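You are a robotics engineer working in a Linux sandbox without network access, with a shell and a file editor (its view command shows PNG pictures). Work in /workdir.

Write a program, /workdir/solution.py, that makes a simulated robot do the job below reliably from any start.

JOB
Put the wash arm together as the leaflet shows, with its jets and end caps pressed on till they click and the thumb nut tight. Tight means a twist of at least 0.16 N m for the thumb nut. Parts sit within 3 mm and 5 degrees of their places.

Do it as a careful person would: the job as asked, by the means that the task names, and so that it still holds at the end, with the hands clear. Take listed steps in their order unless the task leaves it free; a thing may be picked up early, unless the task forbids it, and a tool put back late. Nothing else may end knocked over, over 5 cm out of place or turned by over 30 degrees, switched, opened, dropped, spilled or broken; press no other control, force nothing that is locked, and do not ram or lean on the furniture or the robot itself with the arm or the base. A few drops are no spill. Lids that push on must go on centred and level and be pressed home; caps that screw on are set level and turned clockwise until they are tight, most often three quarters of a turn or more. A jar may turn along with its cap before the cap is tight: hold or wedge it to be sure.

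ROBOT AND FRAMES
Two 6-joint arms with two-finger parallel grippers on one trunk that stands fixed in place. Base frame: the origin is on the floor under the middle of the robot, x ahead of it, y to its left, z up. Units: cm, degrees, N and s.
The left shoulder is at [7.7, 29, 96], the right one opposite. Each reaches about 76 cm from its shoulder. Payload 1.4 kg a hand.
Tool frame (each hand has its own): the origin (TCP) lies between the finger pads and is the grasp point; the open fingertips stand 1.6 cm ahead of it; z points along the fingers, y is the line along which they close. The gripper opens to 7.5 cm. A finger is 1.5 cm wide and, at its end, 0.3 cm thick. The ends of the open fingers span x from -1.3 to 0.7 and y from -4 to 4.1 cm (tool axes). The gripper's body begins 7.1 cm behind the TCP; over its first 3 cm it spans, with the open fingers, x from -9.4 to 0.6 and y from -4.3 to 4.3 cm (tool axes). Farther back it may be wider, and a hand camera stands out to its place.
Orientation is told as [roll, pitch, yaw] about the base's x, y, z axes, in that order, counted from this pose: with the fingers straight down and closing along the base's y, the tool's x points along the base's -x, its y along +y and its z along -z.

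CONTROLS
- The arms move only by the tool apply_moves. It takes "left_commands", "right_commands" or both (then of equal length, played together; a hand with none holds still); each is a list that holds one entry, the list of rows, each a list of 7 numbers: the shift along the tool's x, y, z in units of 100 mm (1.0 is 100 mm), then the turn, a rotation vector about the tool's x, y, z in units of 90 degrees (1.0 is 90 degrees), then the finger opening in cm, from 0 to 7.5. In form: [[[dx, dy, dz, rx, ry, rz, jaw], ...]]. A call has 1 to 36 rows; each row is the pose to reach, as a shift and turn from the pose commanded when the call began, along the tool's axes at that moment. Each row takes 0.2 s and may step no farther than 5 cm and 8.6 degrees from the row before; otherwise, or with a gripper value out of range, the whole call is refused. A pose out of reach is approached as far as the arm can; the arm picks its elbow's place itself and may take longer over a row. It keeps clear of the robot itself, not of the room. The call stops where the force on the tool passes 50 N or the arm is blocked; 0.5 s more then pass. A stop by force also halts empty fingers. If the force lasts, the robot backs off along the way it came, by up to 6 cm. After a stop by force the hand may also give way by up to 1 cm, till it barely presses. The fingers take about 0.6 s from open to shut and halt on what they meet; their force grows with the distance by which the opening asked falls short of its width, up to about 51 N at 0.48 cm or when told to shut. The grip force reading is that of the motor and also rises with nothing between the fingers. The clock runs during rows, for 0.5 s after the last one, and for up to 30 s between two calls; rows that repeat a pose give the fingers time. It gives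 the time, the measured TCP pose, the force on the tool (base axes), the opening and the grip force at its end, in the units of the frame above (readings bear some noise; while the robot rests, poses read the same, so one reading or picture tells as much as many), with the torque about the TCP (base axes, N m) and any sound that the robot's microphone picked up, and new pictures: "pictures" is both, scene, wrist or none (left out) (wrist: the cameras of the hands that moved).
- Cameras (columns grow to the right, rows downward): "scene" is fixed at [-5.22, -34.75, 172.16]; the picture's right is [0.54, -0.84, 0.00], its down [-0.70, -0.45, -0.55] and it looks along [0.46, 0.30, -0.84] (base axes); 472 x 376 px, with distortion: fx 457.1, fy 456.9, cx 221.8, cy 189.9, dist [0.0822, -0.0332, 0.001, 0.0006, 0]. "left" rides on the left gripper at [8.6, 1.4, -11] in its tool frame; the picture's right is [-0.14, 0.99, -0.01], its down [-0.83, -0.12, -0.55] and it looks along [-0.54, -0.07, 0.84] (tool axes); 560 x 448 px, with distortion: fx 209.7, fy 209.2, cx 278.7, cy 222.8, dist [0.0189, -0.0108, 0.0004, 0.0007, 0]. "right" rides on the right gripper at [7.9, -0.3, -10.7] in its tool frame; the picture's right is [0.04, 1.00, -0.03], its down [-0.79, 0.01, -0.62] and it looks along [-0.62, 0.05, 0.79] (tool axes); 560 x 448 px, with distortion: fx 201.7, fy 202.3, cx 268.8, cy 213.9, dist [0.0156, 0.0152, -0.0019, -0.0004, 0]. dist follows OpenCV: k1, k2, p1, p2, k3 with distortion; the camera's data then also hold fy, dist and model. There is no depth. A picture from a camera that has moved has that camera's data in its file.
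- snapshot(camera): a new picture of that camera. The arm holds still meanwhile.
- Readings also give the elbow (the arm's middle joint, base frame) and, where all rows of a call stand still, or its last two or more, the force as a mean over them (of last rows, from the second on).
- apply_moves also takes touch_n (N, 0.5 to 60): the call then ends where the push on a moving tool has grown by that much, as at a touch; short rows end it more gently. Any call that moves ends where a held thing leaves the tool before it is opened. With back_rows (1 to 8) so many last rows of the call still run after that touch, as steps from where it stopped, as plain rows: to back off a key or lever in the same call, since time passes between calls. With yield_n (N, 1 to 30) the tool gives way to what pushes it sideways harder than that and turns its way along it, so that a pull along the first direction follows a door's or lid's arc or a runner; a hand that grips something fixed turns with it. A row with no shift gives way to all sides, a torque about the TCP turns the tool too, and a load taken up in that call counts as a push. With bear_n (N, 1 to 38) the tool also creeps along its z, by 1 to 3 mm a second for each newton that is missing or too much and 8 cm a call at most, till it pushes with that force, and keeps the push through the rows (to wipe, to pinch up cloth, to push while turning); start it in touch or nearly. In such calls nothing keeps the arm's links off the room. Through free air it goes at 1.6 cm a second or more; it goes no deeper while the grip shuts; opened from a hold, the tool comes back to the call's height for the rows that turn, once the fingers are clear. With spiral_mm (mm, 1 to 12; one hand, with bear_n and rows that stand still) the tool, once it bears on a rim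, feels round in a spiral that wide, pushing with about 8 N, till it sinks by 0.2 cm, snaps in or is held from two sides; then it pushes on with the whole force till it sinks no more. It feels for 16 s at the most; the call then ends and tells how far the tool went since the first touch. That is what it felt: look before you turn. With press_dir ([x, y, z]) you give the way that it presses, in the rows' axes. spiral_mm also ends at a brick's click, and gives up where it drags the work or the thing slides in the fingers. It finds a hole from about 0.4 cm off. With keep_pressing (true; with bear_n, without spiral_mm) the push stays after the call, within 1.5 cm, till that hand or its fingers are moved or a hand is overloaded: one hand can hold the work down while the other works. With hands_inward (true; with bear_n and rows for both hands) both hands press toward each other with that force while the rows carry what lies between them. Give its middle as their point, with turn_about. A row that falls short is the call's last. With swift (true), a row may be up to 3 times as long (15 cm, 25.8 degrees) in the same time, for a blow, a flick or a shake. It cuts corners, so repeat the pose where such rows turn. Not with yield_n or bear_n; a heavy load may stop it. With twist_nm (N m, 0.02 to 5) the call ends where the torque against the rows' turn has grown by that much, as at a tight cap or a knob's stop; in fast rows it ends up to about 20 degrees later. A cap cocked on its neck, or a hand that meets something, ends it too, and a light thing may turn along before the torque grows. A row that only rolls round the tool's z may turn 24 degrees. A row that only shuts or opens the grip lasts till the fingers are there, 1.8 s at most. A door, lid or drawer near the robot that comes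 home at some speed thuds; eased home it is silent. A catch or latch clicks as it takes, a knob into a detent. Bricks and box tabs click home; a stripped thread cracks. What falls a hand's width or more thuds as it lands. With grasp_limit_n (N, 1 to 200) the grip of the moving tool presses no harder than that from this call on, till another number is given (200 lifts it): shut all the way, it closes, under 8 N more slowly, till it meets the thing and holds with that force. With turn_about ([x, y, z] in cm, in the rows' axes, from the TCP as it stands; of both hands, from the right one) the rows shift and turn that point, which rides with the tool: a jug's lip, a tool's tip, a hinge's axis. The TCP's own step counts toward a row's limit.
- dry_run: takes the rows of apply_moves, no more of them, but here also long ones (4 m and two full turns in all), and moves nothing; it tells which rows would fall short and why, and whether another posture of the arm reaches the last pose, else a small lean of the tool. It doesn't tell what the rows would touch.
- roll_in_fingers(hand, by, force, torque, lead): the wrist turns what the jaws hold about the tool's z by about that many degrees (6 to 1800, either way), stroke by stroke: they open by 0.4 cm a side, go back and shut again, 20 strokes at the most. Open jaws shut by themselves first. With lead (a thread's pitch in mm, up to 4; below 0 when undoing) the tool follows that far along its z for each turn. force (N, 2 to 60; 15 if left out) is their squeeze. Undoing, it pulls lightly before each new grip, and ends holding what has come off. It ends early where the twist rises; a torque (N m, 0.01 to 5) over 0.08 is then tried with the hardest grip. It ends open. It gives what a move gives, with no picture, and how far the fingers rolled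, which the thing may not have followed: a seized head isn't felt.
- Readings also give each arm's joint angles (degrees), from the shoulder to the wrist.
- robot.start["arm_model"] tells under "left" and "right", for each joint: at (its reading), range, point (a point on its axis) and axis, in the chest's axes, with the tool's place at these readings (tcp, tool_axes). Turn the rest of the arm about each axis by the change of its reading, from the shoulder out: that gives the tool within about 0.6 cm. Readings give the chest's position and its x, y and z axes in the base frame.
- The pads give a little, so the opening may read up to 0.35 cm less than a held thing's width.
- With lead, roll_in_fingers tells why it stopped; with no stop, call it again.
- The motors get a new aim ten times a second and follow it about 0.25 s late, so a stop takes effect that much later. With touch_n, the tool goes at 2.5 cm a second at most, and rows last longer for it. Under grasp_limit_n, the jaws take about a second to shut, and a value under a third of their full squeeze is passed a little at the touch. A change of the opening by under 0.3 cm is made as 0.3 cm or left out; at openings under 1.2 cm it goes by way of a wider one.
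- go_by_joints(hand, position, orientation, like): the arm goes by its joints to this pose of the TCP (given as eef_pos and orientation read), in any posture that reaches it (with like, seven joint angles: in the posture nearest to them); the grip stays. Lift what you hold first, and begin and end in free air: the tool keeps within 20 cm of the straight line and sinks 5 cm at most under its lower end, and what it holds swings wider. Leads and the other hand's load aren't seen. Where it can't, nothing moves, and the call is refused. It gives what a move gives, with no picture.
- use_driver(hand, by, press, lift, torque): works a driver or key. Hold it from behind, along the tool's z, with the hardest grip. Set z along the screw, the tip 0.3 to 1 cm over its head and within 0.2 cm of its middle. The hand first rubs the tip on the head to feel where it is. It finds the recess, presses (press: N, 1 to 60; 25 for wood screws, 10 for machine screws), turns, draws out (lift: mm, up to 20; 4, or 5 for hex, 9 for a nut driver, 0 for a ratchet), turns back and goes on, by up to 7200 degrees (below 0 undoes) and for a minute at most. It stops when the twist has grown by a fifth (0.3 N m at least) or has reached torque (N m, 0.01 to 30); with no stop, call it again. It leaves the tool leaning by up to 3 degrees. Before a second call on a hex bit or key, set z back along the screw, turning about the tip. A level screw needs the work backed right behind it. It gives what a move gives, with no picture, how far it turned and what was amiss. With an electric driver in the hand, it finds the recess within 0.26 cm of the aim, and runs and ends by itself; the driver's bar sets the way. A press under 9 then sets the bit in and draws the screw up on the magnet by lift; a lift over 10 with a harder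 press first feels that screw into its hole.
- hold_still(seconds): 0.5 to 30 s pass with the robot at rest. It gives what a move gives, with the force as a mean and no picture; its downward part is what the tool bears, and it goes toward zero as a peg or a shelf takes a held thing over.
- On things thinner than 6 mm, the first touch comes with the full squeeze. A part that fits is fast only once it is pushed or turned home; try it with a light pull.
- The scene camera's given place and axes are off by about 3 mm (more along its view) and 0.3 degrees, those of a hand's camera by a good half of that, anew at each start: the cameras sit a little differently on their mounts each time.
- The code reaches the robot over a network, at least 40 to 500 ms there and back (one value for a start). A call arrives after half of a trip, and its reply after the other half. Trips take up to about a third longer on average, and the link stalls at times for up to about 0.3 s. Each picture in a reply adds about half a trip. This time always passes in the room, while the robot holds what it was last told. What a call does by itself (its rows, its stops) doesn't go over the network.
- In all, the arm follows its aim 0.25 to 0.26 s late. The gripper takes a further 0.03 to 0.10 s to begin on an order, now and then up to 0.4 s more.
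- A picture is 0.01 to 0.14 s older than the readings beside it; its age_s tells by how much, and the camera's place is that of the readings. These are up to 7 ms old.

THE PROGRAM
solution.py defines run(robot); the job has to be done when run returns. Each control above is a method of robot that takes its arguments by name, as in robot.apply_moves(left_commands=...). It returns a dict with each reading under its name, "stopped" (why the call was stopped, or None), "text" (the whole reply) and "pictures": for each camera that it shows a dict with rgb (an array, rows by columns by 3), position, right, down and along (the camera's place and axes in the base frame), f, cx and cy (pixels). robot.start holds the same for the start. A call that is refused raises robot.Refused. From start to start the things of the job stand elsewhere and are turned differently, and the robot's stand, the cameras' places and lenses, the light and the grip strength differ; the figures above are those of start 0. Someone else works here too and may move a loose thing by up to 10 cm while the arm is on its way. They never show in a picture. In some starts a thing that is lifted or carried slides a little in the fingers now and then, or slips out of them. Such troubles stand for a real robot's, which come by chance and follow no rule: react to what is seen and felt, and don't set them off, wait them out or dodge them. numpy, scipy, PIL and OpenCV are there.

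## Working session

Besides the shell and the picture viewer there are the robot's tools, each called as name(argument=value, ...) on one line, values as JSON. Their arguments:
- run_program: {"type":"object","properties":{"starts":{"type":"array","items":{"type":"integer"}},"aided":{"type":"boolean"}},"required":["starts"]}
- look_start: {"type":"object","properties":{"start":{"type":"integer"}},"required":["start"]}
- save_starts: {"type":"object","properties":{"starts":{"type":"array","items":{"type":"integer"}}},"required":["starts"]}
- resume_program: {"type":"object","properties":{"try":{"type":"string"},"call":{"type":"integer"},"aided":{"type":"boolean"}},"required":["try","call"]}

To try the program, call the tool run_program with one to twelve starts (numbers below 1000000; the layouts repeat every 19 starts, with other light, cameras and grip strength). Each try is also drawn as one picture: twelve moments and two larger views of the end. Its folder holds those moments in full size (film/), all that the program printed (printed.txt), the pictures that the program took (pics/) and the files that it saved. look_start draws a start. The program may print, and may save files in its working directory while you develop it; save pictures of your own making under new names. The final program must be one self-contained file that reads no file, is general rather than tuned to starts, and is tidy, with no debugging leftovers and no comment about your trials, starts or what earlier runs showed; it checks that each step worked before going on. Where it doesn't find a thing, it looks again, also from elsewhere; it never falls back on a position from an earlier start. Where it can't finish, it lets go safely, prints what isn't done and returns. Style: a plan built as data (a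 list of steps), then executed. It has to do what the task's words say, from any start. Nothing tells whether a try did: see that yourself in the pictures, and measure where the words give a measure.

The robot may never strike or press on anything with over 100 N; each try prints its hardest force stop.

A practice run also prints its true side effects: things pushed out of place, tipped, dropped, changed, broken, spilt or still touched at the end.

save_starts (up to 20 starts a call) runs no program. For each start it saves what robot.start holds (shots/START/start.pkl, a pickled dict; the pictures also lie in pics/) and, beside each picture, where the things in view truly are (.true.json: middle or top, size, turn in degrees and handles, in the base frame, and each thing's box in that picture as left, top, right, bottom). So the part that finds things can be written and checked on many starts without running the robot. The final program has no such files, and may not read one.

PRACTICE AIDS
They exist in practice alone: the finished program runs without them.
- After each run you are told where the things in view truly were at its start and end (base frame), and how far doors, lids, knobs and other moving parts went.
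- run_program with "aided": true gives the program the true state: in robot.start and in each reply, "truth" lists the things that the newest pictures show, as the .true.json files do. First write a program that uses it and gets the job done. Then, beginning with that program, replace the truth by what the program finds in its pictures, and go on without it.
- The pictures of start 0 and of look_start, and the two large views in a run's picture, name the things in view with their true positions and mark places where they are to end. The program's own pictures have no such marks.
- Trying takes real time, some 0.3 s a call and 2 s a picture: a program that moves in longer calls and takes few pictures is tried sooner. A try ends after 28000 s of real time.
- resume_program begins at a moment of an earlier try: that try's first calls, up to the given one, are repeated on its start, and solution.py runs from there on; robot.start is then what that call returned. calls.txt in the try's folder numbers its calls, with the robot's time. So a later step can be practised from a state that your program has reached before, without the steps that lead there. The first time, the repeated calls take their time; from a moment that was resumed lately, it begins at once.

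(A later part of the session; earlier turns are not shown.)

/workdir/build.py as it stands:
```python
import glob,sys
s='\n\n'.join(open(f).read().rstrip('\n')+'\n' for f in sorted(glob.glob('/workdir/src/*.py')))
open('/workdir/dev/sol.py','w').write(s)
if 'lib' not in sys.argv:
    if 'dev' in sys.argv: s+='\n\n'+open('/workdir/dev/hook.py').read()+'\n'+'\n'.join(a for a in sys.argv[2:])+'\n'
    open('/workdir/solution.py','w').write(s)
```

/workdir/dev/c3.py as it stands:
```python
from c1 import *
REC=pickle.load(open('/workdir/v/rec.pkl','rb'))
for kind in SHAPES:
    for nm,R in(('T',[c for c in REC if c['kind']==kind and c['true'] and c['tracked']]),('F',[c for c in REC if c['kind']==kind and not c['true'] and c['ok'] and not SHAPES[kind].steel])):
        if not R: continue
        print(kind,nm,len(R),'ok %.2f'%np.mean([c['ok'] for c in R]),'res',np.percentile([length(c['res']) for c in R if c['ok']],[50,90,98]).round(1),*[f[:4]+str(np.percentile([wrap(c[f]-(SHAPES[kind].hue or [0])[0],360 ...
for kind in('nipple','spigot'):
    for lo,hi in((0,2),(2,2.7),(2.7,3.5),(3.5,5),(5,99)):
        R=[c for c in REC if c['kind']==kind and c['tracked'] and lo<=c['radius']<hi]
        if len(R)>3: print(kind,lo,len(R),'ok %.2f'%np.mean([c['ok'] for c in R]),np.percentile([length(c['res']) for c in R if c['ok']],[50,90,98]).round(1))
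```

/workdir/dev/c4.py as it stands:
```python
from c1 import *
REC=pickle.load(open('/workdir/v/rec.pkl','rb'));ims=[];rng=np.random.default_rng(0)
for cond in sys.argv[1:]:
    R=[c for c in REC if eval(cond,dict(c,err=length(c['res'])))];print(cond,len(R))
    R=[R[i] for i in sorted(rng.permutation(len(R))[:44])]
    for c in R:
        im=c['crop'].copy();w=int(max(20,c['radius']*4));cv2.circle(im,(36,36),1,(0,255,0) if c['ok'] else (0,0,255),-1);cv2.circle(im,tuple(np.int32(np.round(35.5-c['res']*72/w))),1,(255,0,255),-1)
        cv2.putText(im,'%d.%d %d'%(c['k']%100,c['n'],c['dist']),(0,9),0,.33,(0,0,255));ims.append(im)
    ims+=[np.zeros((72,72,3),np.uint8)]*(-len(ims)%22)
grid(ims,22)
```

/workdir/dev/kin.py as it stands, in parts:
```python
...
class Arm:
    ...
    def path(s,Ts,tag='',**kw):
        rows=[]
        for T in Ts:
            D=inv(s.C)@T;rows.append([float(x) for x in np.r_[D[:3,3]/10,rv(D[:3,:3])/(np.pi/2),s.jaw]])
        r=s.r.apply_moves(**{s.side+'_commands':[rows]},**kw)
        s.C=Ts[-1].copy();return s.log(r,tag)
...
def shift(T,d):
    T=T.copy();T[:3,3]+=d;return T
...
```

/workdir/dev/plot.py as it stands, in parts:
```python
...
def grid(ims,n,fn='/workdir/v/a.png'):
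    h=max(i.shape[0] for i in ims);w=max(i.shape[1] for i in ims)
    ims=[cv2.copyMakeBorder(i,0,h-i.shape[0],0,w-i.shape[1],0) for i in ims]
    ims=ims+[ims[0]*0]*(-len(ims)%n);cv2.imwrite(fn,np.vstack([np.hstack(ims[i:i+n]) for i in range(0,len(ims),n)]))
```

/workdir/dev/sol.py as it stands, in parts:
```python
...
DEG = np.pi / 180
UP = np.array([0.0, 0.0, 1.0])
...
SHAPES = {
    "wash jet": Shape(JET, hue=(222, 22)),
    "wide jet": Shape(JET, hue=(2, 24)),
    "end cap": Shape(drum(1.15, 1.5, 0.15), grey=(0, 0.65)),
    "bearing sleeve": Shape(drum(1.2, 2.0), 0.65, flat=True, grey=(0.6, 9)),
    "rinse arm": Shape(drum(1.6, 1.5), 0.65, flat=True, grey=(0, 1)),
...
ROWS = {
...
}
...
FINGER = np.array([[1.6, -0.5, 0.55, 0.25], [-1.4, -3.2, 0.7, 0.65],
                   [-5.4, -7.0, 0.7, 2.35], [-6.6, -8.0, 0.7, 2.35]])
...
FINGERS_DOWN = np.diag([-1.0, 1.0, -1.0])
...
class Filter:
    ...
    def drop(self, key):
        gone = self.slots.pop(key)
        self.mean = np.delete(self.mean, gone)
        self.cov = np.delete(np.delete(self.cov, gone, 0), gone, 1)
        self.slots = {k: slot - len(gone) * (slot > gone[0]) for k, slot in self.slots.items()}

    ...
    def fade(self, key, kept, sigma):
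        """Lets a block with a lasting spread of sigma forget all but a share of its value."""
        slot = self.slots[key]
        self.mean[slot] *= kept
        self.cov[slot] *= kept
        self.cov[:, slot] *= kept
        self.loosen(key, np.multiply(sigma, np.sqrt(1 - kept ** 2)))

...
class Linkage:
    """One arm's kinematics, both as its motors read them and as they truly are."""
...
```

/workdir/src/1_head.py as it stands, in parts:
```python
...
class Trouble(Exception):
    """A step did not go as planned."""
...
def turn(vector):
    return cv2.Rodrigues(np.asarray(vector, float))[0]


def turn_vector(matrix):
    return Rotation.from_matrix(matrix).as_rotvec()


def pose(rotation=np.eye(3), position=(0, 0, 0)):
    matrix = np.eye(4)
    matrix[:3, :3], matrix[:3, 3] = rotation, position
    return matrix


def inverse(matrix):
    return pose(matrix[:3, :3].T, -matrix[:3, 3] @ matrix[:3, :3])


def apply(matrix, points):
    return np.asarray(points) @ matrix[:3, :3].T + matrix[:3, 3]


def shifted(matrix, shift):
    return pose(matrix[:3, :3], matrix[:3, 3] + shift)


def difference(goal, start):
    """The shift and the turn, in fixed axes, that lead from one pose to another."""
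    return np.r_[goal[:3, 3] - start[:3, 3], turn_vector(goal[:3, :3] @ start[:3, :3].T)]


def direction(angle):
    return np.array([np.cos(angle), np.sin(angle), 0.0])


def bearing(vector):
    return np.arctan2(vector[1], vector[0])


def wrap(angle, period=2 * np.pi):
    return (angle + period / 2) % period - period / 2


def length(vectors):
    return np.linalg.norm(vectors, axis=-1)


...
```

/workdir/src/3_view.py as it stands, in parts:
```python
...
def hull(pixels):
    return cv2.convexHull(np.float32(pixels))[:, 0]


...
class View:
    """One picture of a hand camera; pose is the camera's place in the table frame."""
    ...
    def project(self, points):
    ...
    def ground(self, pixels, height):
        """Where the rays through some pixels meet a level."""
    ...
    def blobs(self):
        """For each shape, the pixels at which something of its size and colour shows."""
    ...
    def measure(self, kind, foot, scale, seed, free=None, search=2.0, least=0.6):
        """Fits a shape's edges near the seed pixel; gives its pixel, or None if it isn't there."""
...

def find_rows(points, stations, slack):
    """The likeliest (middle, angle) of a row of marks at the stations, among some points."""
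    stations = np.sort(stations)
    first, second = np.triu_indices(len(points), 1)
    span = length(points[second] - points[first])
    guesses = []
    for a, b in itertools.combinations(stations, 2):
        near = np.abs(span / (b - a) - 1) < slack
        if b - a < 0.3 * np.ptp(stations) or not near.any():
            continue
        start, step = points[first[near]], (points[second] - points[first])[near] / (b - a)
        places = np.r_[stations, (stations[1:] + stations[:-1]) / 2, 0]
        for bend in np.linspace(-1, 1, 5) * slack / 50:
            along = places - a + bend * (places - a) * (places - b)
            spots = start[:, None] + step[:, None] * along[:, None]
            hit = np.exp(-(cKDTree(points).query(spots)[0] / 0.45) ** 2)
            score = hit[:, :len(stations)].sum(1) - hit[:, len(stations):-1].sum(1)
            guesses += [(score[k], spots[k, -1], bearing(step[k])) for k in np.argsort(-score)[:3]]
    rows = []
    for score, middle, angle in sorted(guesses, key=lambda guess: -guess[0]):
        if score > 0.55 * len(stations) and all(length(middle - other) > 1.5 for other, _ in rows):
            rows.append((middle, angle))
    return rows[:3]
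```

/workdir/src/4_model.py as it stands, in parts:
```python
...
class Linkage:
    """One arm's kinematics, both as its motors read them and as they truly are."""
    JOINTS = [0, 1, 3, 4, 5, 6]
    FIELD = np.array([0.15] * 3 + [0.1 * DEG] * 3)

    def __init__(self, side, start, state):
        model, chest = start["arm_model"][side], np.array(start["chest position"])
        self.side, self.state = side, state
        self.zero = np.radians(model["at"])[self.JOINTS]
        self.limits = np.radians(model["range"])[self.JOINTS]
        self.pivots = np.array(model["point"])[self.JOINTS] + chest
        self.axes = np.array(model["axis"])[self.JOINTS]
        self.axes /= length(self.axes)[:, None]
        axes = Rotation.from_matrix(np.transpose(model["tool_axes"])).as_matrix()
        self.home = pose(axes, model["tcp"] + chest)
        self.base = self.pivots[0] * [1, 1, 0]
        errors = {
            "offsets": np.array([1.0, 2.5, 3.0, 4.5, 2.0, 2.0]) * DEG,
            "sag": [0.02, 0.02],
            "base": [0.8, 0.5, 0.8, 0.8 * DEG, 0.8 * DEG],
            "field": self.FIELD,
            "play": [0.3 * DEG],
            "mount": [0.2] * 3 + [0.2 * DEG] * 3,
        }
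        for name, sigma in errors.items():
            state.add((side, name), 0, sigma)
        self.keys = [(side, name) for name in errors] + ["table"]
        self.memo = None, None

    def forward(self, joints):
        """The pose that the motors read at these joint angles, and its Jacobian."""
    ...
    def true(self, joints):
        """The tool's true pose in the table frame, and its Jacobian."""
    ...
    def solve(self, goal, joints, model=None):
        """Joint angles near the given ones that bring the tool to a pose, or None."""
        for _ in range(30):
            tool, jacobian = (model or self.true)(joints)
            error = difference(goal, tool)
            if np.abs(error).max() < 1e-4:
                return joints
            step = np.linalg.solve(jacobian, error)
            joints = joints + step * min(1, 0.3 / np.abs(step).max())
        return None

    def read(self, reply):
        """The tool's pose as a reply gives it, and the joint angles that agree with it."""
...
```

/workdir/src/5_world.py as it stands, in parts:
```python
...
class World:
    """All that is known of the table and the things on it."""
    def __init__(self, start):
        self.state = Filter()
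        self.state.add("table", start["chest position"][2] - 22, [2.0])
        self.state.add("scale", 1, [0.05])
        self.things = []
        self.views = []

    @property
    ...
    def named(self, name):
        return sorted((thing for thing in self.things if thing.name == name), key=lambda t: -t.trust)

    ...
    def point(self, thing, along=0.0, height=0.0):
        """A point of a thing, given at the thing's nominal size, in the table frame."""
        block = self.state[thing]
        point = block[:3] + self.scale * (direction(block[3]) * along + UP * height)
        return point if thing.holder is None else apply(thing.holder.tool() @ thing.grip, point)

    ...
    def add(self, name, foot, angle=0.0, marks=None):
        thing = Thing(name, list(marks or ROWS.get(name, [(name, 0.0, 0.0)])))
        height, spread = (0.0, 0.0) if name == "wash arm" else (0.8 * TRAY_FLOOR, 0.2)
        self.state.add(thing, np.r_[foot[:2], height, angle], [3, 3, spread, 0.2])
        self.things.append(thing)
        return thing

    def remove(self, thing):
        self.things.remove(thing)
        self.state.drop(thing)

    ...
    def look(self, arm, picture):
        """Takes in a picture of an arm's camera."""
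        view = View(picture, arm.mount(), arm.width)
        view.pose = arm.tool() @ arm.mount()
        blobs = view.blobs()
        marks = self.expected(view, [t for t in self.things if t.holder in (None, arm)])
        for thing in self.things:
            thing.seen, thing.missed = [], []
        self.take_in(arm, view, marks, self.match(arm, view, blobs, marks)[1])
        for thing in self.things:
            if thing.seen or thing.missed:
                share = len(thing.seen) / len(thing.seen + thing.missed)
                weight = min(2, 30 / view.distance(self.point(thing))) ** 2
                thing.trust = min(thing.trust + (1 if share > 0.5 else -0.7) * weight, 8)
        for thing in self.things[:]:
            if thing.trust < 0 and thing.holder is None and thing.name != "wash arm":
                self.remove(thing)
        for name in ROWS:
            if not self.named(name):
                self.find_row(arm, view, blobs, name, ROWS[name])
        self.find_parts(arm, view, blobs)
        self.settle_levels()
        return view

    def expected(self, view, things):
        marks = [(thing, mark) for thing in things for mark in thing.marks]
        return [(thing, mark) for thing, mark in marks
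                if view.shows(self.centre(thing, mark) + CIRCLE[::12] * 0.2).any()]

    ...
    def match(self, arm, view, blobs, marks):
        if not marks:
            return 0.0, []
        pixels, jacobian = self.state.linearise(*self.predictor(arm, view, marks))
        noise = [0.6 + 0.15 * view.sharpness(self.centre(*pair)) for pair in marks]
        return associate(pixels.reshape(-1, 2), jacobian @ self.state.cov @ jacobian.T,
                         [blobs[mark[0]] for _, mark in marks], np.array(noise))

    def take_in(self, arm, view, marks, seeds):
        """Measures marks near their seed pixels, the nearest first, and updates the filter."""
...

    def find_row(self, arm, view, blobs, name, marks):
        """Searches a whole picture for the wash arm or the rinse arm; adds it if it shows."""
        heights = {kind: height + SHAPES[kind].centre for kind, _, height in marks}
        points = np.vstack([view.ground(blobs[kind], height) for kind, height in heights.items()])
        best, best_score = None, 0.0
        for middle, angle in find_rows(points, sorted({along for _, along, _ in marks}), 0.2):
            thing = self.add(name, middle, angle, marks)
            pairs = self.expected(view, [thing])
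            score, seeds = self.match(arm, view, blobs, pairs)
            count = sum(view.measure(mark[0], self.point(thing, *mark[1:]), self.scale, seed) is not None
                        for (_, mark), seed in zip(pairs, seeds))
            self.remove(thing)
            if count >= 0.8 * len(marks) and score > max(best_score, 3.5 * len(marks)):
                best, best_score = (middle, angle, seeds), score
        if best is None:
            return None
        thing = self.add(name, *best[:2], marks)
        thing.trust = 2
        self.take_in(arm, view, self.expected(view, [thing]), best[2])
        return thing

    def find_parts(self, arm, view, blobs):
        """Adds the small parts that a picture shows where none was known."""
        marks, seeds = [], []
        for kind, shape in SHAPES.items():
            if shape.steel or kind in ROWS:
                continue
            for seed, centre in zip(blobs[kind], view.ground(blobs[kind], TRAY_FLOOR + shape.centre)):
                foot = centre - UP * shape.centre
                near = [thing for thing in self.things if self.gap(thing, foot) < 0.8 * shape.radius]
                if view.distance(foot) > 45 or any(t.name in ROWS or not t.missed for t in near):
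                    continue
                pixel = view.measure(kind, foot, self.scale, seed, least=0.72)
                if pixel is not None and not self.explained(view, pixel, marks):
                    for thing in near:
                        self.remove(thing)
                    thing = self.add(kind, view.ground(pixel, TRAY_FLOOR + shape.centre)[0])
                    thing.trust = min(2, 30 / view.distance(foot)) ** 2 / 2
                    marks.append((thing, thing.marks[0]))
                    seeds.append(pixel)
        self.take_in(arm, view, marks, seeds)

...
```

```bash
cd /workdir
python3 -c "
import sys;sys.path.insert(0,'dev')
from c1 import *
for k in (1000,1009,1015):
    st,L=pickle.load(open(f'runs/010_start{k}/log.pkl','rb'))
    for l in L:
        if 'reach' in l['r']['text']: print(l['r'][l['side']+'_joint angles'],[k for k in l['r'] if 'reach' in k or 'allow' in k])
W=World(st);K=Linkage('left',st,W.state);print(np.degrees(K.limits).round(),K.pivots,K.axes,np.degrees(K.zero))
a=K.pivots[2]-K.pivots[1];b=K.pivots[3]-K.pivots[2];print(length(a),length(b),np.degrees(np.arccos(a@b/length(a)/length(b))))
print(L[3]['r']['text'])
"
```

```text
[13.6, 64.5, 0.0, 19.4, 75.2, 90.0, -0.5] ['right hand out of reach, approached as far as the arm can', "right joints allow a turn about the tool's z of"]
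[-5.6, 65.0, 0.0, 18.2, 75.6, 90.1, 0.1] ['left hand out of reach, approached as far as the arm can', "left joints allow a turn about the tool's z of"]
[-3.9, 65.1, 0.0, 18.0, 76.2, 89.9, 0.0] ['left hand out of reach, approached as far as the arm can', "left joints allow a turn about the tool's z of"]
[[-148.  173.]
 [ -88.  118.]
 [   2.  175.]
 [ -88.   88.]
 [   2.  178.]
 [-118.  118.]] [[  6.    29.99  91.91]
 [  7.69  28.92  96.  ]
 [ 14.7   24.47 121.06]
 [ 35.97  10.97 119.67]
 [ 39.3    8.86 112.27]
 [ 35.97  11.01 108.74]] [[ 0.    0.   -1.  ]
 [ 0.54  0.84  0.  ]
 [ 0.54  0.84  0.  ]
 [ 0.54  0.84  0.  ]
 [ 0.84 -0.54 -0.  ]
 [-0.   -0.01  1.  ]] [32.4  18.34 88.57 73.16 90.52 32.44]
26.399738635069856 25.230834310422633 74.82643776843541
t: 6.3
left_eef_pos: [40.0, 53.75, 92.08]
left_orientation: [0.4, -19.6, 34.4]
left_force: [-2.9, -2.8, -0.4]
left_moment: [0.01, 0.03, -0.02]
left_width: 0.0
left_gripper_force: 36.3
left_joint angles: [-34.8, 23.8, 0.0, 88.9, 47.6, 90.3, -0.3]
left_elbow: [16.42, 37.2, 120.13]
right_eef_pos: [26.86, -38.21, 97.01]
right_orientation: [0.0, -0.6, -20.7]
right_force: [0.4, -0.2, 0.4]
right_moment: [-0.02, -0.03, 0.01]
right_width: 7.5
right_gripper_force: 0.1
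right_joint angles: [-21.4, -1.3, 0.0, 108.1, 72.7, 90.0, -0.7]
right_elbow: [7.29, -30.51, 122.4]
left joints allow a turn about the tool's z of: [120.0, -120.0]
chest position: [-0.0, -0.01, 96.0]
chest axes: [[1.0, 0.0, 0.0], [0.0, 1.0, 0.0], [0.0, 0.0, 1.0]]
```

```bash
cd /workdir && cat > src/6_arm.py <<'E'
# ---------------------------------------------------------------- moving an arm

PAD = np.array([0.0, 0.0, 1.15])    # where things are held, in tool axes
CRUISE = 12.5                       # height of the pads on their way, clear of the spindle


def stance(point, heading, lean):
    """The tool pose with the pads at a point and the fingers leaning toward a heading."""
    rotation = turn(UP * heading) @ turn([0, -lean, 0]) @ FINGERS_DOWN
    return pose(rotation, point - rotation @ PAD)


class Arm:
    """Moves one arm to poses in the table frame, against its joints' friction."""
    STIFFNESS = np.array([80.0, 80, 80, 10, 10, 10])                # N m / rad
    FRICTION = np.array([0.4, 1.1, 0.8, 0.6, 0.6, 0.6]) * DEG       # how far a joint trails

    def __init__(self, robot, side, world):
        self.robot, self.side, self.world = robot, side, world
        self.links = Linkage(side, robot.start, world.state)
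        self.commanded, self.joints = self.links.read(robot.start)
        picture = robot.start["pictures"][side]
        axes = Rotation.from_matrix(np.c_[picture["right"], picture["down"], picture["along"]])
        self.bracket = inverse(self.links.forward(self.joints)[0]) @ pose(axes.as_matrix(), picture["position"])
        self.width = self.jaw = min(robot.start[f"{side}_width"], 7.5)
        self.aim, self.droop = self.joints, np.zeros(6)
        self.reply, self.in_step, self.snapped = robot.start, False, False

    def tool(self):
        return self.links.true(self.joints)[0]

    def pad(self):
        return apply(self.tool(), PAD)

    def mount(self):
        error = self.world.state[self.side, "mount"]
        return self.bracket @ pose(turn(error[3:]), error[:3])

    def azimuth(self, point):
        return bearing(point - self.links.base)

    def posture(self, goal, least_bend=28):
        """Joint angles for a pose, or None if the arm can't take it with its elbow bent."""
        azimuth = self.azimuth(goal[:3, 3])
        roll = wrap(bearing(goal[:3, 1]) - np.pi / 2 - azimuth)
        joints = self.links.solve(goal, np.array([-azimuth, 0.7, 1.4, 0.8, 1.57, roll]))
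        if joints is None or min(joints[2], joints[2] + self.world.state[self.side, "offsets"][2]) < least_bend * DEG:
            return None
        low, high = self.links.limits.T
        return joints if (np.minimum(joints - low, high - joints) > 4 * DEG).all() else None

    def nearest(self, goal):
        """Joint angles for a pose, drawn in toward the shoulder as far as need be."""
        inward = -direction(self.azimuth(goal[:3, 3]))
        for pull in np.arange(0, 25, 0.7):
            joints = self.posture(shifted(goal, inward * pull))
            if joints is not None:
                return joints
        raise Trouble(f"the {self.side} hand can't reach a place")

    def note(self, reply):
        before, (measured, self.joints) = self.joints, self.links.read(reply)
        self.reply, self.width = reply, reply[f"{self.side}_width"]
        self.snapped |= any(word in str(reply.get("heard")) for word in ("snap", "click"))
        kept = np.exp(-0.01 - length(self.joints - before) / 0.8)
        self.world.state.fade((self.side, "field"), kept, Linkage.FIELD)
        self.world.state.fade((self.side, "play"), 0.3, Linkage.PLAY)
        if reply["stopped"] or "out of reach" in reply["text"]:
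            self.commanded, self.aim, self.in_step = measured, self.joints, False
            raise Trouble(reply["stopped"] or f"the {self.side} hand fell short")

    def play(self, postures, look=False):
        """Goes through a list of joint angles; with look, gives the view at their end."""
        poses = [self.commanded]
        for joints in postures:
            last, step = poses[-1], difference(self.links.forward(joints)[0], poses[-1])
            count = int(max(length(step[:3]) / 3.5, length(step[3:]) / (7.5 * DEG))) + 1
            poses += [pose(turn(step[3:] * k / count) @ last[:3, :3], last[:3, 3] + step[:3] * k / count)
                      for k in range(1, count + 1)]
        for first in range(1, len(poses), 36):
            part = poses[first:first + 36]
            steps = [inverse(self.commanded) @ goal for goal in part]
            rows = [np.r_[step[:3, 3] / 10, turn_vector(step[:3, :3]) / (90 * DEG), self.jaw].tolist()
                    for step in steps]
            pictures = "wrist" if look and part[-1] is poses[-1] else "none"
            reply = self.robot.apply_moves(**{f"{self.side}_commands": [rows]}, pictures=pictures)
            self.commanded, self.aim = part[-1], postures[-1]
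            self.note(reply)
        return self.world.look(self, self.reply["pictures"][self.side]) if look else None

    def grip(self, opening, look=False):
        self.jaw = float(np.clip(opening, 0, 7.5))
        return self.play([self.aim] * 4, look)

    def jump(self, goal):
        """Goes to a pose by the joints, which also tells anew what pose is commanded."""
        self.aim = self.nearest(goal)
        tool = self.links.forward(self.aim)[0]
        angles = Rotation.from_matrix(tool[:3, :3] @ FINGERS_DOWN).as_euler("xyz", degrees=True)
        reply = self.robot.go_by_joints(hand=self.side, position=tool[:3, 3].tolist(), orientation=angles.tolist())
        self.commanded, self.in_step = tool, True
        self.note(reply)

    def shaken(self, postures, strength=1.0):
        """The postures with a small tremble that keeps the joints from sticking."""
        swing = (-1.0) ** np.arange(1, len(postures) + 1) * strength
        return list(np.array(postures) + np.outer(swing, self.FRICTION * [1, 1, -1, 1, 1, 1]))

    def settle(self, goal, look=True, rows=3):
        """Goes to a nearby pose and lets the tremble die away there."""
        joints = self.nearest(goal) - self.droop
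        way = [self.aim + (joints - self.aim) * min(k / rows, 1) for k in range(1, rows + 12)]
        return self.play(self.shaken(way, np.minimum(np.arange(len(way))[::-1] / 6, 1.7)), look)

    def hover(self, goal):
        """Settles at a pose in free air, and learns how far the joints droop there."""
        view = self.settle(goal)
        self.droop += 0.3 * np.clip(self.joints - self.aim - self.droop, -self.FRICTION, self.FRICTION)
        return view

    def rise(self, height, look=False):
        """Goes straight up by a height, slowly at first."""
        start = self.tool()
        lifts = [lift for lift in (0.2, 0.5, 0.9, 1.4, 2.0, 2.8, 3.8, 5.0, 6.5) if lift < height]
        way = self.shaken([self.nearest(shifted(start, UP * lift)) for lift in lifts])
        return self.play(way + [self.nearest(shifted(start, UP * height))] * (1 + look), look)

    def travel(self, goal, look=False):
        """Goes over everything to a pose, swinging sideways at the nearer of the two ends."""
        ends = [shifted(end, UP * max(CRUISE - apply(end, PAD)[2], 0)) for end in (self.tool(), goal)]
        if not self.in_step:
            self.play([self.nearest(ends[0])])
            self.jump(ends[0])
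        near, far = sorted(ends, key=lambda end: end[0, 3])
        way = [ends[0], ends[1], goal]
        if far[0, 3] > near[0, 3] + 3 and abs(far[1, 3] - near[1, 3]) > 8:
            way.insert(1, shifted(far, [near[0, 3] - far[0, 3], 0, 0]))
        return self.play([self.nearest(step) for step in way + [goal] * look], look)

    def nudge(self, point, shift):
        """Moves a point that rides with the tool a little sideways, by the wrist alone."""
        tool, jacobian = self.links.true(self.joints)
        slopes = (jacobian[:3] + np.cross(jacobian[3:].T, point - tool[:3, 3]).T)[:2, 3:5]
        wanted = self.joints[3:5] + np.linalg.solve(slopes, shift[:2])
        for _ in range(4):
            rest = wanted - self.joints[3:5]
            if length(slopes @ rest) < 0.05:
                return
            aim, pulse = self.aim.copy(), np.zeros(6)
            aim[3:5], pulse[3:5] = wanted, 0.5 * DEG * np.sign(rest) * (np.abs(rest) > 0.06 * DEG)
            self.play([aim + pulse, aim])

    def swing(self, point):
        """How a point that rides with the tool moves as the shoulder alone turns."""
        tool, jacobian = self.links.true(self.joints)
        return jacobian[:3, 1] + np.cross(jacobian[3:, 1], point - tool[:3, 3])

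    def loaded(self, joints, force, twist=0.0):
        """What to command for the tool to bear down, and twist clockwise, at these joint angles."""
        jacobian = self.links.true(joints)[1]
        return joints - (jacobian[2] * force / 100 + jacobian[5] * twist) / self.STIFFNESS
E
python3 - <<'E'
p='/workdir/src/4_model.py';s=open(p).read()
s=s.replace('''* DEG] * 3)

''','''* DEG] * 3)   # error that changes smoothly with the posture
    PLAY = np.array([0.3 * DEG])                     # slack of the first joint

''',1).replace('"play": [0.3 * DEG]','"play": self.PLAY').replace('for _ in range(30):','for _ in range(20):')
open(p,'w').write(s)
p='/workdir/src/5_world.py';s=open(p).read()
a=s.index('    def find_row');b=s.index('    def find_parts')
s=s[:a]+'''    def find_row(self, arm, view, blobs, name, marks):
        """Searches a whole picture for the wash arm or the rinse arm; gives its middle and angle."""
        heights = {kind: height + SHAPES[kind].centre for kind, _, height in marks}
        points = np.vstack([view.ground(blobs[kind], height) for kind, height in heights.items()])
        rows = []
        for middle, angle in find_rows(points, sorted({along for _, along, _ in marks}), 0.2):
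            trial = self.add(name, middle, angle, marks)
            pairs = self.expected(view, [trial])
            score, seeds = self.match(arm, view, blobs, pairs)
            count = sum(view.measure(mark[0], self.point(trial, *mark[1:]), self.scale, seed) is not None
                        for (_, mark), seed in zip(pairs, seeds))
            self.remove(trial)
            if count >= 0.8 * len(marks):
                rows.append((score, middle, angle))
        return max(rows, key=lambda row: row[0])[1:] if rows else None

    def find_bars(self, arm, view, blobs):
        """Finds the wash arm and the rinse arm where they are unknown or have been moved."""
        for name in ROWS:
            old = next(iter(self.named(name)), None)
            if old and (old.holder or len(old.seen) > len(old.missed)):
                continue
            row = self.find_row(arm, view, blobs, name, old.marks if old else ROWS[name])
            if row is None:
                continue
            thing = old or self.add(name, *row)
            if old:
                _, _, height, angle = self.state[old]
                self.state.drop(old)
                self.state.add(old, np.r_[row[0][:2], height, angle + wrap(row[1] - angle, np.pi)],
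                               [3, 3, 0.3 * (name != "wash arm"), 0.2])
            thing.trust, thing.seen, thing.missed = 3, [], []
            marks = self.expected(view, [thing])
            self.take_in(arm, view, marks, self.match(arm, view, blobs, marks)[1])

'''+s[b:]
s=s.replace('''        for name in ROWS:
            if not self.named(name):
                self.find_row(arm, view, blobs, name, ROWS[name])
''','''        self.find_bars(arm, view, blobs)
''').replace('''        self.views = []
''','')
open(p,'w').write(s)
p='/workdir/src/3_view.py';s=open(p).read()
s=s.replace('score > 0.55 * len','score > 0.62 * len')
open(p,'w').write(s)
E
cat > dev/c6.py <<'E'
from c1 import *
# fingertip calibration test on start pictures
import glob
R=[];ims=[]
for k in list(range(20))+list(range(1000,1020)):
    st=pickle.load(open(f'/workdir/shots/{k}/start.pkl','rb'));robot=types.SimpleNamespace(start=st)
    for s in('left','right'):
        W=World(st);A=Arm(robot,s,W);v=View(st['pictures'][s],A.mount(),A.width)
        for sg in(-1,1):
            P=np.array([(x,sg*(A.width/2+y),z) for z,b,f,t in FINGER[:2] for x in(b,f) for y in(0,t)]);uv=v.project(P[2])
            if len(ims)<24 and k%3==0:
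                im=cv2.resize(cv2.getRectSubPix(st['pictures'][s]['rgb'],(44,60),(float(uv[0]),float(uv[1]+15)))[...,::-1],None,fx=5,fy=5,interpolation=cv2.INTER_CUBIC)
                im=np.uint8(255*(im/255)**.6);cv2.polylines(im,[np.int32((hull(v.project(P))-uv-[0,15])*5+[109.5,149.5])],True,(0,255,0));ims.append(im)
grid(ims,8)
E
python3 build.py lib; python3 dev/c6.py
```

```text
(no output)
```

```bash
cd /workdir && ls -la . src dev runs && cat build.py && cat src/1_head.py src/2_filter.py
```

```text
.:
total 56
drwxr-xr-x  9 agent agent 4096 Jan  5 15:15 .
drwxr-xr-x 22 root  root  4096 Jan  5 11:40 ..
-rw-r--r--  1 agent agent  342 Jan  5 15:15 build.py
drwxr-xr-x  3 agent agent 4096 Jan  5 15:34 dev
-rw-r--r--  1 agent agent 1811 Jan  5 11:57 leaf.py
drwxr-xr-x  2 agent agent 4096 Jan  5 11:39 pics
drwxr-xr-x 23 agent agent 4096 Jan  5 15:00 runs
drwxr-xr-x 42 agent agent 4096 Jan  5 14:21 shots
-rw-r--r--  1 agent agent 1564 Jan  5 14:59 solution.py
drwxr-xr-x  2 agent agent 4096 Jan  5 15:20 src
drwxr-xr-x  3 agent agent 4096 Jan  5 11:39 start0
drwxr-xr-x  2 agent agent 4096 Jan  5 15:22 v

dev:
total 168
drwxr-xr-x 3 agent agent  4096 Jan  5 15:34 .
drwxr-xr-x 9 agent agent  4096 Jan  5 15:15 ..
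drwxr-xr-x 2 agent agent  4096 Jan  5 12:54 __pycache__
-rw-r--r-- 1 agent agent   571 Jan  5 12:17 a1.py
-rw-r--r-- 1 agent agent   365 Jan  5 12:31 a2.py
-rw-r--r-- 1 agent agent  1673 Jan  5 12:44 a3.py
-rw-r--r-- 1 agent agent  1334 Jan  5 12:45 a4.py
-rw-r--r-- 1 agent agent  2144 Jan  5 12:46 a5.py
-rw-r--r-- 1 agent agent  1344 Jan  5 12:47 a6.py
-rw-r--r-- 1 agent agent  1499 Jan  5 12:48 a7.py
-rw-r--r-- 1 agent agent  1831 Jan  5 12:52 a8.py
-rw-r--r-- 1 agent agent  1633 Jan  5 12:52 a9.py
-rw-r--r-- 1 agent agent  1631 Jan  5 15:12 b1.py
-rw-r--r-- 1 agent agent  1117 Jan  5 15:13 b2.py
-rw-r--r-- 1 agent agent   836 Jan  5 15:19 b3.py
-rw-r--r-- 1 agent agent  1623 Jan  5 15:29 b4.py
-rw-r--r-- 1 agent agent  2436 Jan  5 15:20 c1.py
-rw-r--r-- 1 agent agent  1664 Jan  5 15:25 c2.py
-rw-r--r-- 1 agent agent  1035 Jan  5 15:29 c3.py
-rw-r--r-- 1 agent agent   657 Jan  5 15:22 c4.py
-rw-r--r-- 1 agent agent  1536 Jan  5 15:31 c5.py
-rw-r--r-- 1 agent agent   869 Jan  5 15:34 c6.py
-rw-r--r-- 1 agent agent  4449 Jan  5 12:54 kin.py
-rw-r--r-- 1 agent agent  1018 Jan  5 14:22 lay.py
-rw-r--r-- 1 agent agent  1089 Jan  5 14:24 leaf2.py
-rw-r--r-- 1 agent agent  1568 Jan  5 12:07 plot.py
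-rw-r--r-- 1 agent agent  4719 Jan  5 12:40 sfm.py
-rw-r--r-- 1 agent agent 45460 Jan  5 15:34 sol.py
-rw-r--r-- 1 agent agent  3614 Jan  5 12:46 vis.py

runs:
total 92
drwxr-xr-x 23 agent agent 4096 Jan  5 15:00 .
drwxr-xr-x  9 agent agent 4096 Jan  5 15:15 ..
drwxr-xr-x  4 agent agent 4096 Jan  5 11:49 002_start0
drwxr-xr-x  4 agent agent 4096 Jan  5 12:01 003_start0
drwxr-xr-x  4 agent agent 4096 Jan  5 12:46 005_start11
drwxr-xr-x  4 agent agent 4096 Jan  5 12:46 005_start14
drwxr-xr-x  4 agent agent 4096 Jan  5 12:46 005_start7
drwxr-xr-x  4 agent agent 4096 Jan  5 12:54 006_start14
drwxr-xr-x  4 agent agent 4096 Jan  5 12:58 007_start14
drwxr-xr-x  4 agent agent 4096 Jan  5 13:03 008_start13
drwxr-xr-x  4 agent agent 4096 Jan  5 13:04 008_start7
drwxr-xr-x  4 agent agent 4096 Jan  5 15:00 010_start1000
drwxr-xr-x  4 agent agent 4096 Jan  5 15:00 010_start1001
drwxr-xr-x  4 agent agent 4096 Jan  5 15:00 010_start1002
drwxr-xr-x  4 agent agent 4096 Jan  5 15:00 010_start1003
drwxr-xr-x  4 agent agent 4096 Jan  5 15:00 010_start1004
drwxr-xr-x  4 agent agent 4096 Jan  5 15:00 010_start1005
drwxr-xr-x  4 agent agent 4096 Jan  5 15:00 010_start1009
drwxr-xr-x  4 agent agent 4096 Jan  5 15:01 010_start1010
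drwxr-xr-x  4 agent agent 4096 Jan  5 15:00 010_start1011
drwxr-xr-x  4 agent agent 4096 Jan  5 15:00 010_start1012
drwxr-xr-x  4 agent agent 4096 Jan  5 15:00 010_start1013
drwxr-xr-x  4 agent agent 4096 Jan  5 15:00 010_start1015

src:
total 64
drwxr-xr-x 2 agent agent  4096 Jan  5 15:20 .
drwxr-xr-x 9 agent agent  4096 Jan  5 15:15 ..
-rw-r--r-- 1 agent agent  4488 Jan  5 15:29 1_head.py
-rw-r--r-- 1 agent agent  5205 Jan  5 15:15 2_filter.py
-rw-r--r-- 1 agent agent 11643 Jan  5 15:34 3_view.py
-rw-r--r-- 1 agent agent  4011 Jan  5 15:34 4_model.py
-rw-r--r-- 1 agent agent 11518 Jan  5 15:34 5_world.py
-rw-r--r-- 1 agent agent  8585 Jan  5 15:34 6_arm.py
import glob,sys
s='\n\n'.join(open(f).read().rstrip('\n')+'\n' for f in sorted(glob.glob('/workdir/src/*.py')))
open('/workdir/dev/sol.py','w').write(s)
if 'lib' not in sys.argv:
    if 'dev' in sys.argv: s+='\n\n'+open('/workdir/dev/hook.py').read()+'\n'+'\n'.join(a for a in sys.argv[2:])+'\n'
    open('/workdir/solution.py','w').write(s)
"""Puts the wash arm together as its leaflet shows.

One Kalman filter holds the places of all things and the errors of both arms, and
every hand picture refines it. PLAN lists the leaflet's steps; each is carried out
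and checked before the next. Lengths are in cm and angles in radians unless a name
says otherwise. The table frame is the base frame moved up to the table top.
"""
import itertools
from dataclasses import dataclass, field

import cv2
import numpy as np
from scipy.spatial import cKDTree
from scipy.spatial.transform import Rotation

DEG = np.pi / 180
UP = np.array([0.0, 0.0, 1.0])


@dataclass(frozen=True)
class Shape:
    """A round thing at its nominal size, and the colour of its upper face."""
    profile: tuple                  # (radius, height) from the foot up
    bore: float = 0.0               # radius of the hole seen from above
    flat: bool = False              # measured by its upper face, not by its outline
    hue: tuple = None               # middle and spread, in degrees
    grey: tuple = None              # least and greatest brightness against the table's

    @property
    def radius(self):
        return max(radius for radius, _ in self.profile)

    @property
    def height(self):
        return self.profile[-1][1]

    @property
    def centre(self):
        """The height of the point that pictures measure."""
        return self.height if self.flat else self.height / 2

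    @property
    def steel(self):
        return not (self.hue or self.grey)


def drum(radius, height, bevel=0.05):
    return (radius - bevel, 0), (radius, bevel), (radius, height - bevel), (radius - bevel, height)


JET = ((0.75, 0), (0.8, 0.05), (0.8, 1.2), (0.5, 1.7))
SHAPES = {
    "wash jet": Shape(JET, hue=(222, 22)),
    "wide jet": Shape(JET, hue=(2, 24)),
    "end cap": Shape(drum(1.15, 1.5, 0.15), grey=(0, 0.65)),
    "bearing sleeve": Shape(drum(1.2, 2.0), 0.65, flat=True, grey=(0.6, 9)),
    "rinse arm": Shape(drum(1.6, 1.5), 0.65, flat=True, grey=(0, 1)),
    "thrust ring": Shape(drum(1.25, 1.1), 0.65, hue=(128, 28)),
    "thumb nut": Shape(drum(1.5, 1.6), 0.42, flat=True, hue=(45, 18)),
    "nipple": Shape(drum(0.35, 0.8), 0.2, flat=True),
    "spigot": Shape(drum(0.65, 0.8), 0.4, flat=True),
    "nozzle": Shape(((0.42, 0), (0.17, 0.35))),
}

# The wash arm and the rinse arm at nominal size: places along them, and heights.
NIPPLES = (-12.6, -10.0, -7.4, -4.8, 4.8, 7.4, 10.0, 12.6)
SPIGOTS = (-15.6, 15.6)
NOZZLES = (-12.0, -8.4, -4.8, 4.8, 8.4, 12.0)
DECK, NIPPLE_TOP, HUB_TOP, SHAFT_TOP, SPINDLE_TOP = 1.8, 2.6, 2.4, 7.0, 8.6
NOZZLE_FOOT = 1.5
TRAY_FLOOR = 0.4
FOOTPRINTS = {"wash arm": (15.6, 2.6), "rinse arm": (12.0, 1.2)}    # half length, half width
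ROWS = {
    "wash arm": [("nipple", at, DECK) for at in NIPPLES]
    + [("spigot", at, DECK) for at in SPIGOTS],
    "rinse arm": [("rinse arm", 0.0, 0.0)] + [("nozzle", at, NOZZLE_FOOT) for at in NOZZLES],
}

# A finger in tool axes, from tip to root: z, least x, greatest x, thickness.
FINGER = np.array([[1.6, -0.5, 0.55, 0.25], [-1.4, -3.2, 0.7, 0.65],
                   [-5.4, -7.0, 0.7, 2.35], [-6.6, -8.0, 0.7, 2.35]])


class Trouble(Exception):
    """A step did not go as planned."""


# ---------------------------------------------------------------- geometry

def turn(vector):
    return cv2.Rodrigues(np.asarray(vector, float))[0]


def turn_vector(matrix):
    return Rotation.from_matrix(matrix).as_rotvec()


def pose(rotation=np.eye(3), position=(0, 0, 0)):
    matrix = np.eye(4)
    matrix[:3, :3], matrix[:3, 3] = rotation, position
    return matrix


def inverse(matrix):
    return pose(matrix[:3, :3].T, -matrix[:3, 3] @ matrix[:3, :3])


def apply(matrix, points):
    return np.asarray(points) @ matrix[:3, :3].T + matrix[:3, 3]


def shifted(matrix, shift):
    return pose(matrix[:3, :3], matrix[:3, 3] + shift)


def difference(goal, start):
    """The shift and the turn, in fixed axes, that lead from one pose to another."""
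    return np.r_[goal[:3, 3] - start[:3, 3], turn_vector(goal[:3, :3] @ start[:3, :3].T)]


def direction(angle):
    return np.array([np.cos(angle), np.sin(angle), 0.0])


def bearing(vector):
    return np.arctan2(vector[1], vector[0])


def wrap(angle, period=2 * np.pi):
    return (angle + period / 2) % period - period / 2


def length(vectors):
    return np.linalg.norm(vectors, axis=-1)


CIRCLE = np.array([direction(a) for a in np.arange(48) * np.pi / 24])
FINGERS_DOWN = np.diag([-1.0, 1.0, -1.0])
# ---------------------------------------------------------------- estimation

class Filter:
    """An extended Kalman filter over named blocks of numbers."""

    def __init__(self):
        self.mean, self.cov, self.slots = np.zeros(0), np.zeros((0, 0)), {}

    def __getitem__(self, key):
        return self.mean[self.slots[key]]

    def sigma(self, key):
        return np.sqrt(np.diag(self.cov)[self.slots[key]])

    def add(self, key, mean, sigma):
        self.slots[key] = len(self.mean) + np.arange(len(sigma))
        self.mean = np.r_[self.mean, mean + np.zeros(len(sigma))]
        self.cov = np.pad(self.cov, (0, len(sigma)))
        self.loosen(key, sigma)

    def drop(self, key):
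        gone = self.slots.pop(key)
        self.mean = np.delete(self.mean, gone)
        self.cov = np.delete(np.delete(self.cov, gone, 0), gone, 1)
        self.slots = {k: slot - len(gone) * (slot > gone[0]) for k, slot in self.slots.items()}

    def loosen(self, key, sigma):
        self.cov[self.slots[key], self.slots[key]] += np.square(sigma)

    def fade(self, key, kept, sigma):
        """Lets a block with a lasting spread of sigma forget all but a share of its value."""
        slot = self.slots[key]
        self.mean[slot] *= kept
        self.cov[slot] *= kept
        self.cov[:, slot] *= kept
        self.loosen(key, np.multiply(sigma, np.sqrt(1 - kept ** 2)))

    def linearise(self, function, keys):
        """The value and the Jacobian of a function that reads the given blocks."""
        value = np.ravel(function())
        jacobian = np.zeros((len(value), len(self.mean)))
        for index in np.unique(np.concatenate([self.slots[key] for key in keys])):
            self.mean[index] += 1e-5
            jacobian[:, index] = (np.ravel(function()) - value) / 1e-5
            self.mean[index] -= 1e-5
        return value, jacobian

    def redefine(self, key, function, keys):
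        value, jacobian = self.linearise(function, keys)
        change = np.eye(len(self.mean))
        change[self.slots[key]] = jacobian
        self.mean[self.slots[key]] = value
        self.cov = change @ self.cov @ change.T

    def observe(self, function, keys, measured, sigma):
        """Takes in rows of measurements, discounting wild ones; tells which rows fit."""
        measured = np.atleast_2d(measured)
        sigma = sigma + np.zeros(measured.shape)
        prior, doubt = self.mean.copy(), np.ones((len(measured), 1))
        for _ in range(4):
            value, jacobian = self.linearise(function, keys)
            surprise = measured.ravel() - value + jacobian @ (self.mean - prior)
            reach = self.cov @ jacobian.T
            for _ in range(6):
                weight = np.linalg.inv(jacobian @ reach + np.diag((sigma ** 2 * doubt).ravel()))
                step = reach @ weight @ surprise
                rest = (surprise - jacobian @ step).reshape(measured.shape)
                misfit = length(rest / sigma)
                doubt = 1 + (misfit[:, None] / 2.5) ** 4
            self.mean = prior + step
            if np.abs((measured - np.reshape(function(), rest.shape) - rest) / sigma).max() < 0.3:
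                break
        self.cov -= reach @ weight @ reach.T
        self.cov = (self.cov + self.cov.T) / 2
        return misfit < 3.5


def associate(pixels, cov, blobs, noise):
    """Pairs expected marks with blobs so that the pairs agree with each other.

    pixels and cov are the marks' expected places and joint covariance; blobs holds the
    candidates of each mark. Gives the pairing's score and the marks' likeliest places.
    """
    owner = np.repeat(np.arange(len(blobs)), [len(found) for found in blobs])
    if not len(owner):
        return 0.0, pixels
    spots, index = np.vstack(blobs), np.arange(len(blobs))
    noise = noise ** 2 + 0.002 * np.diag(cov).reshape(-1, 2).sum(1)

    def rate(mean, spread):
        own = spread.reshape(len(index), 2, -1, 2)[index, :, index] + noise[:, None, None] * np.eye(2)
        miss = spots - mean[owner]
        distance = np.einsum("ni,nij,nj->n", miss, np.linalg.inv(own)[owner], miss)
        gain = 7 - distance / 2 - np.log(np.linalg.det(own))[owner] / 2
        return np.where(distance < 14, gain, -np.inf), own

    def grow(pick):
        mean, spread, free, total = pixels, cov, np.ones(len(owner), bool), 0.0
        gain, own = rate(mean, spread)
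        picks = []
        while np.isfinite(gain[pick]):
            mark = owner[pick]
            total += gain[pick]
            picks.append(pick)
            link = spread[:, 2 * mark:2 * mark + 2]
            pull = link @ np.linalg.inv(own[mark])
            mean = mean + (pull @ (spots[pick] - mean[mark])).reshape(-1, 2)
            spread = spread - pull @ link.T
            free &= (owner != mark) & (length(spots - spots[pick]) > 2)
            gain, own = rate(mean, spread)
            gain[~free] = -np.inf
            pick = gain.argmax()
        mean[owner[picks]] = spots[picks]
        return total, mean

    first, _ = rate(pixels, cov)
    tries = [grow(pick) for pick in np.argsort(-first)[:40] if np.isfinite(first[pick])]
    return max(tries, key=lambda result: result[0], default=(0.0, pixels))
```

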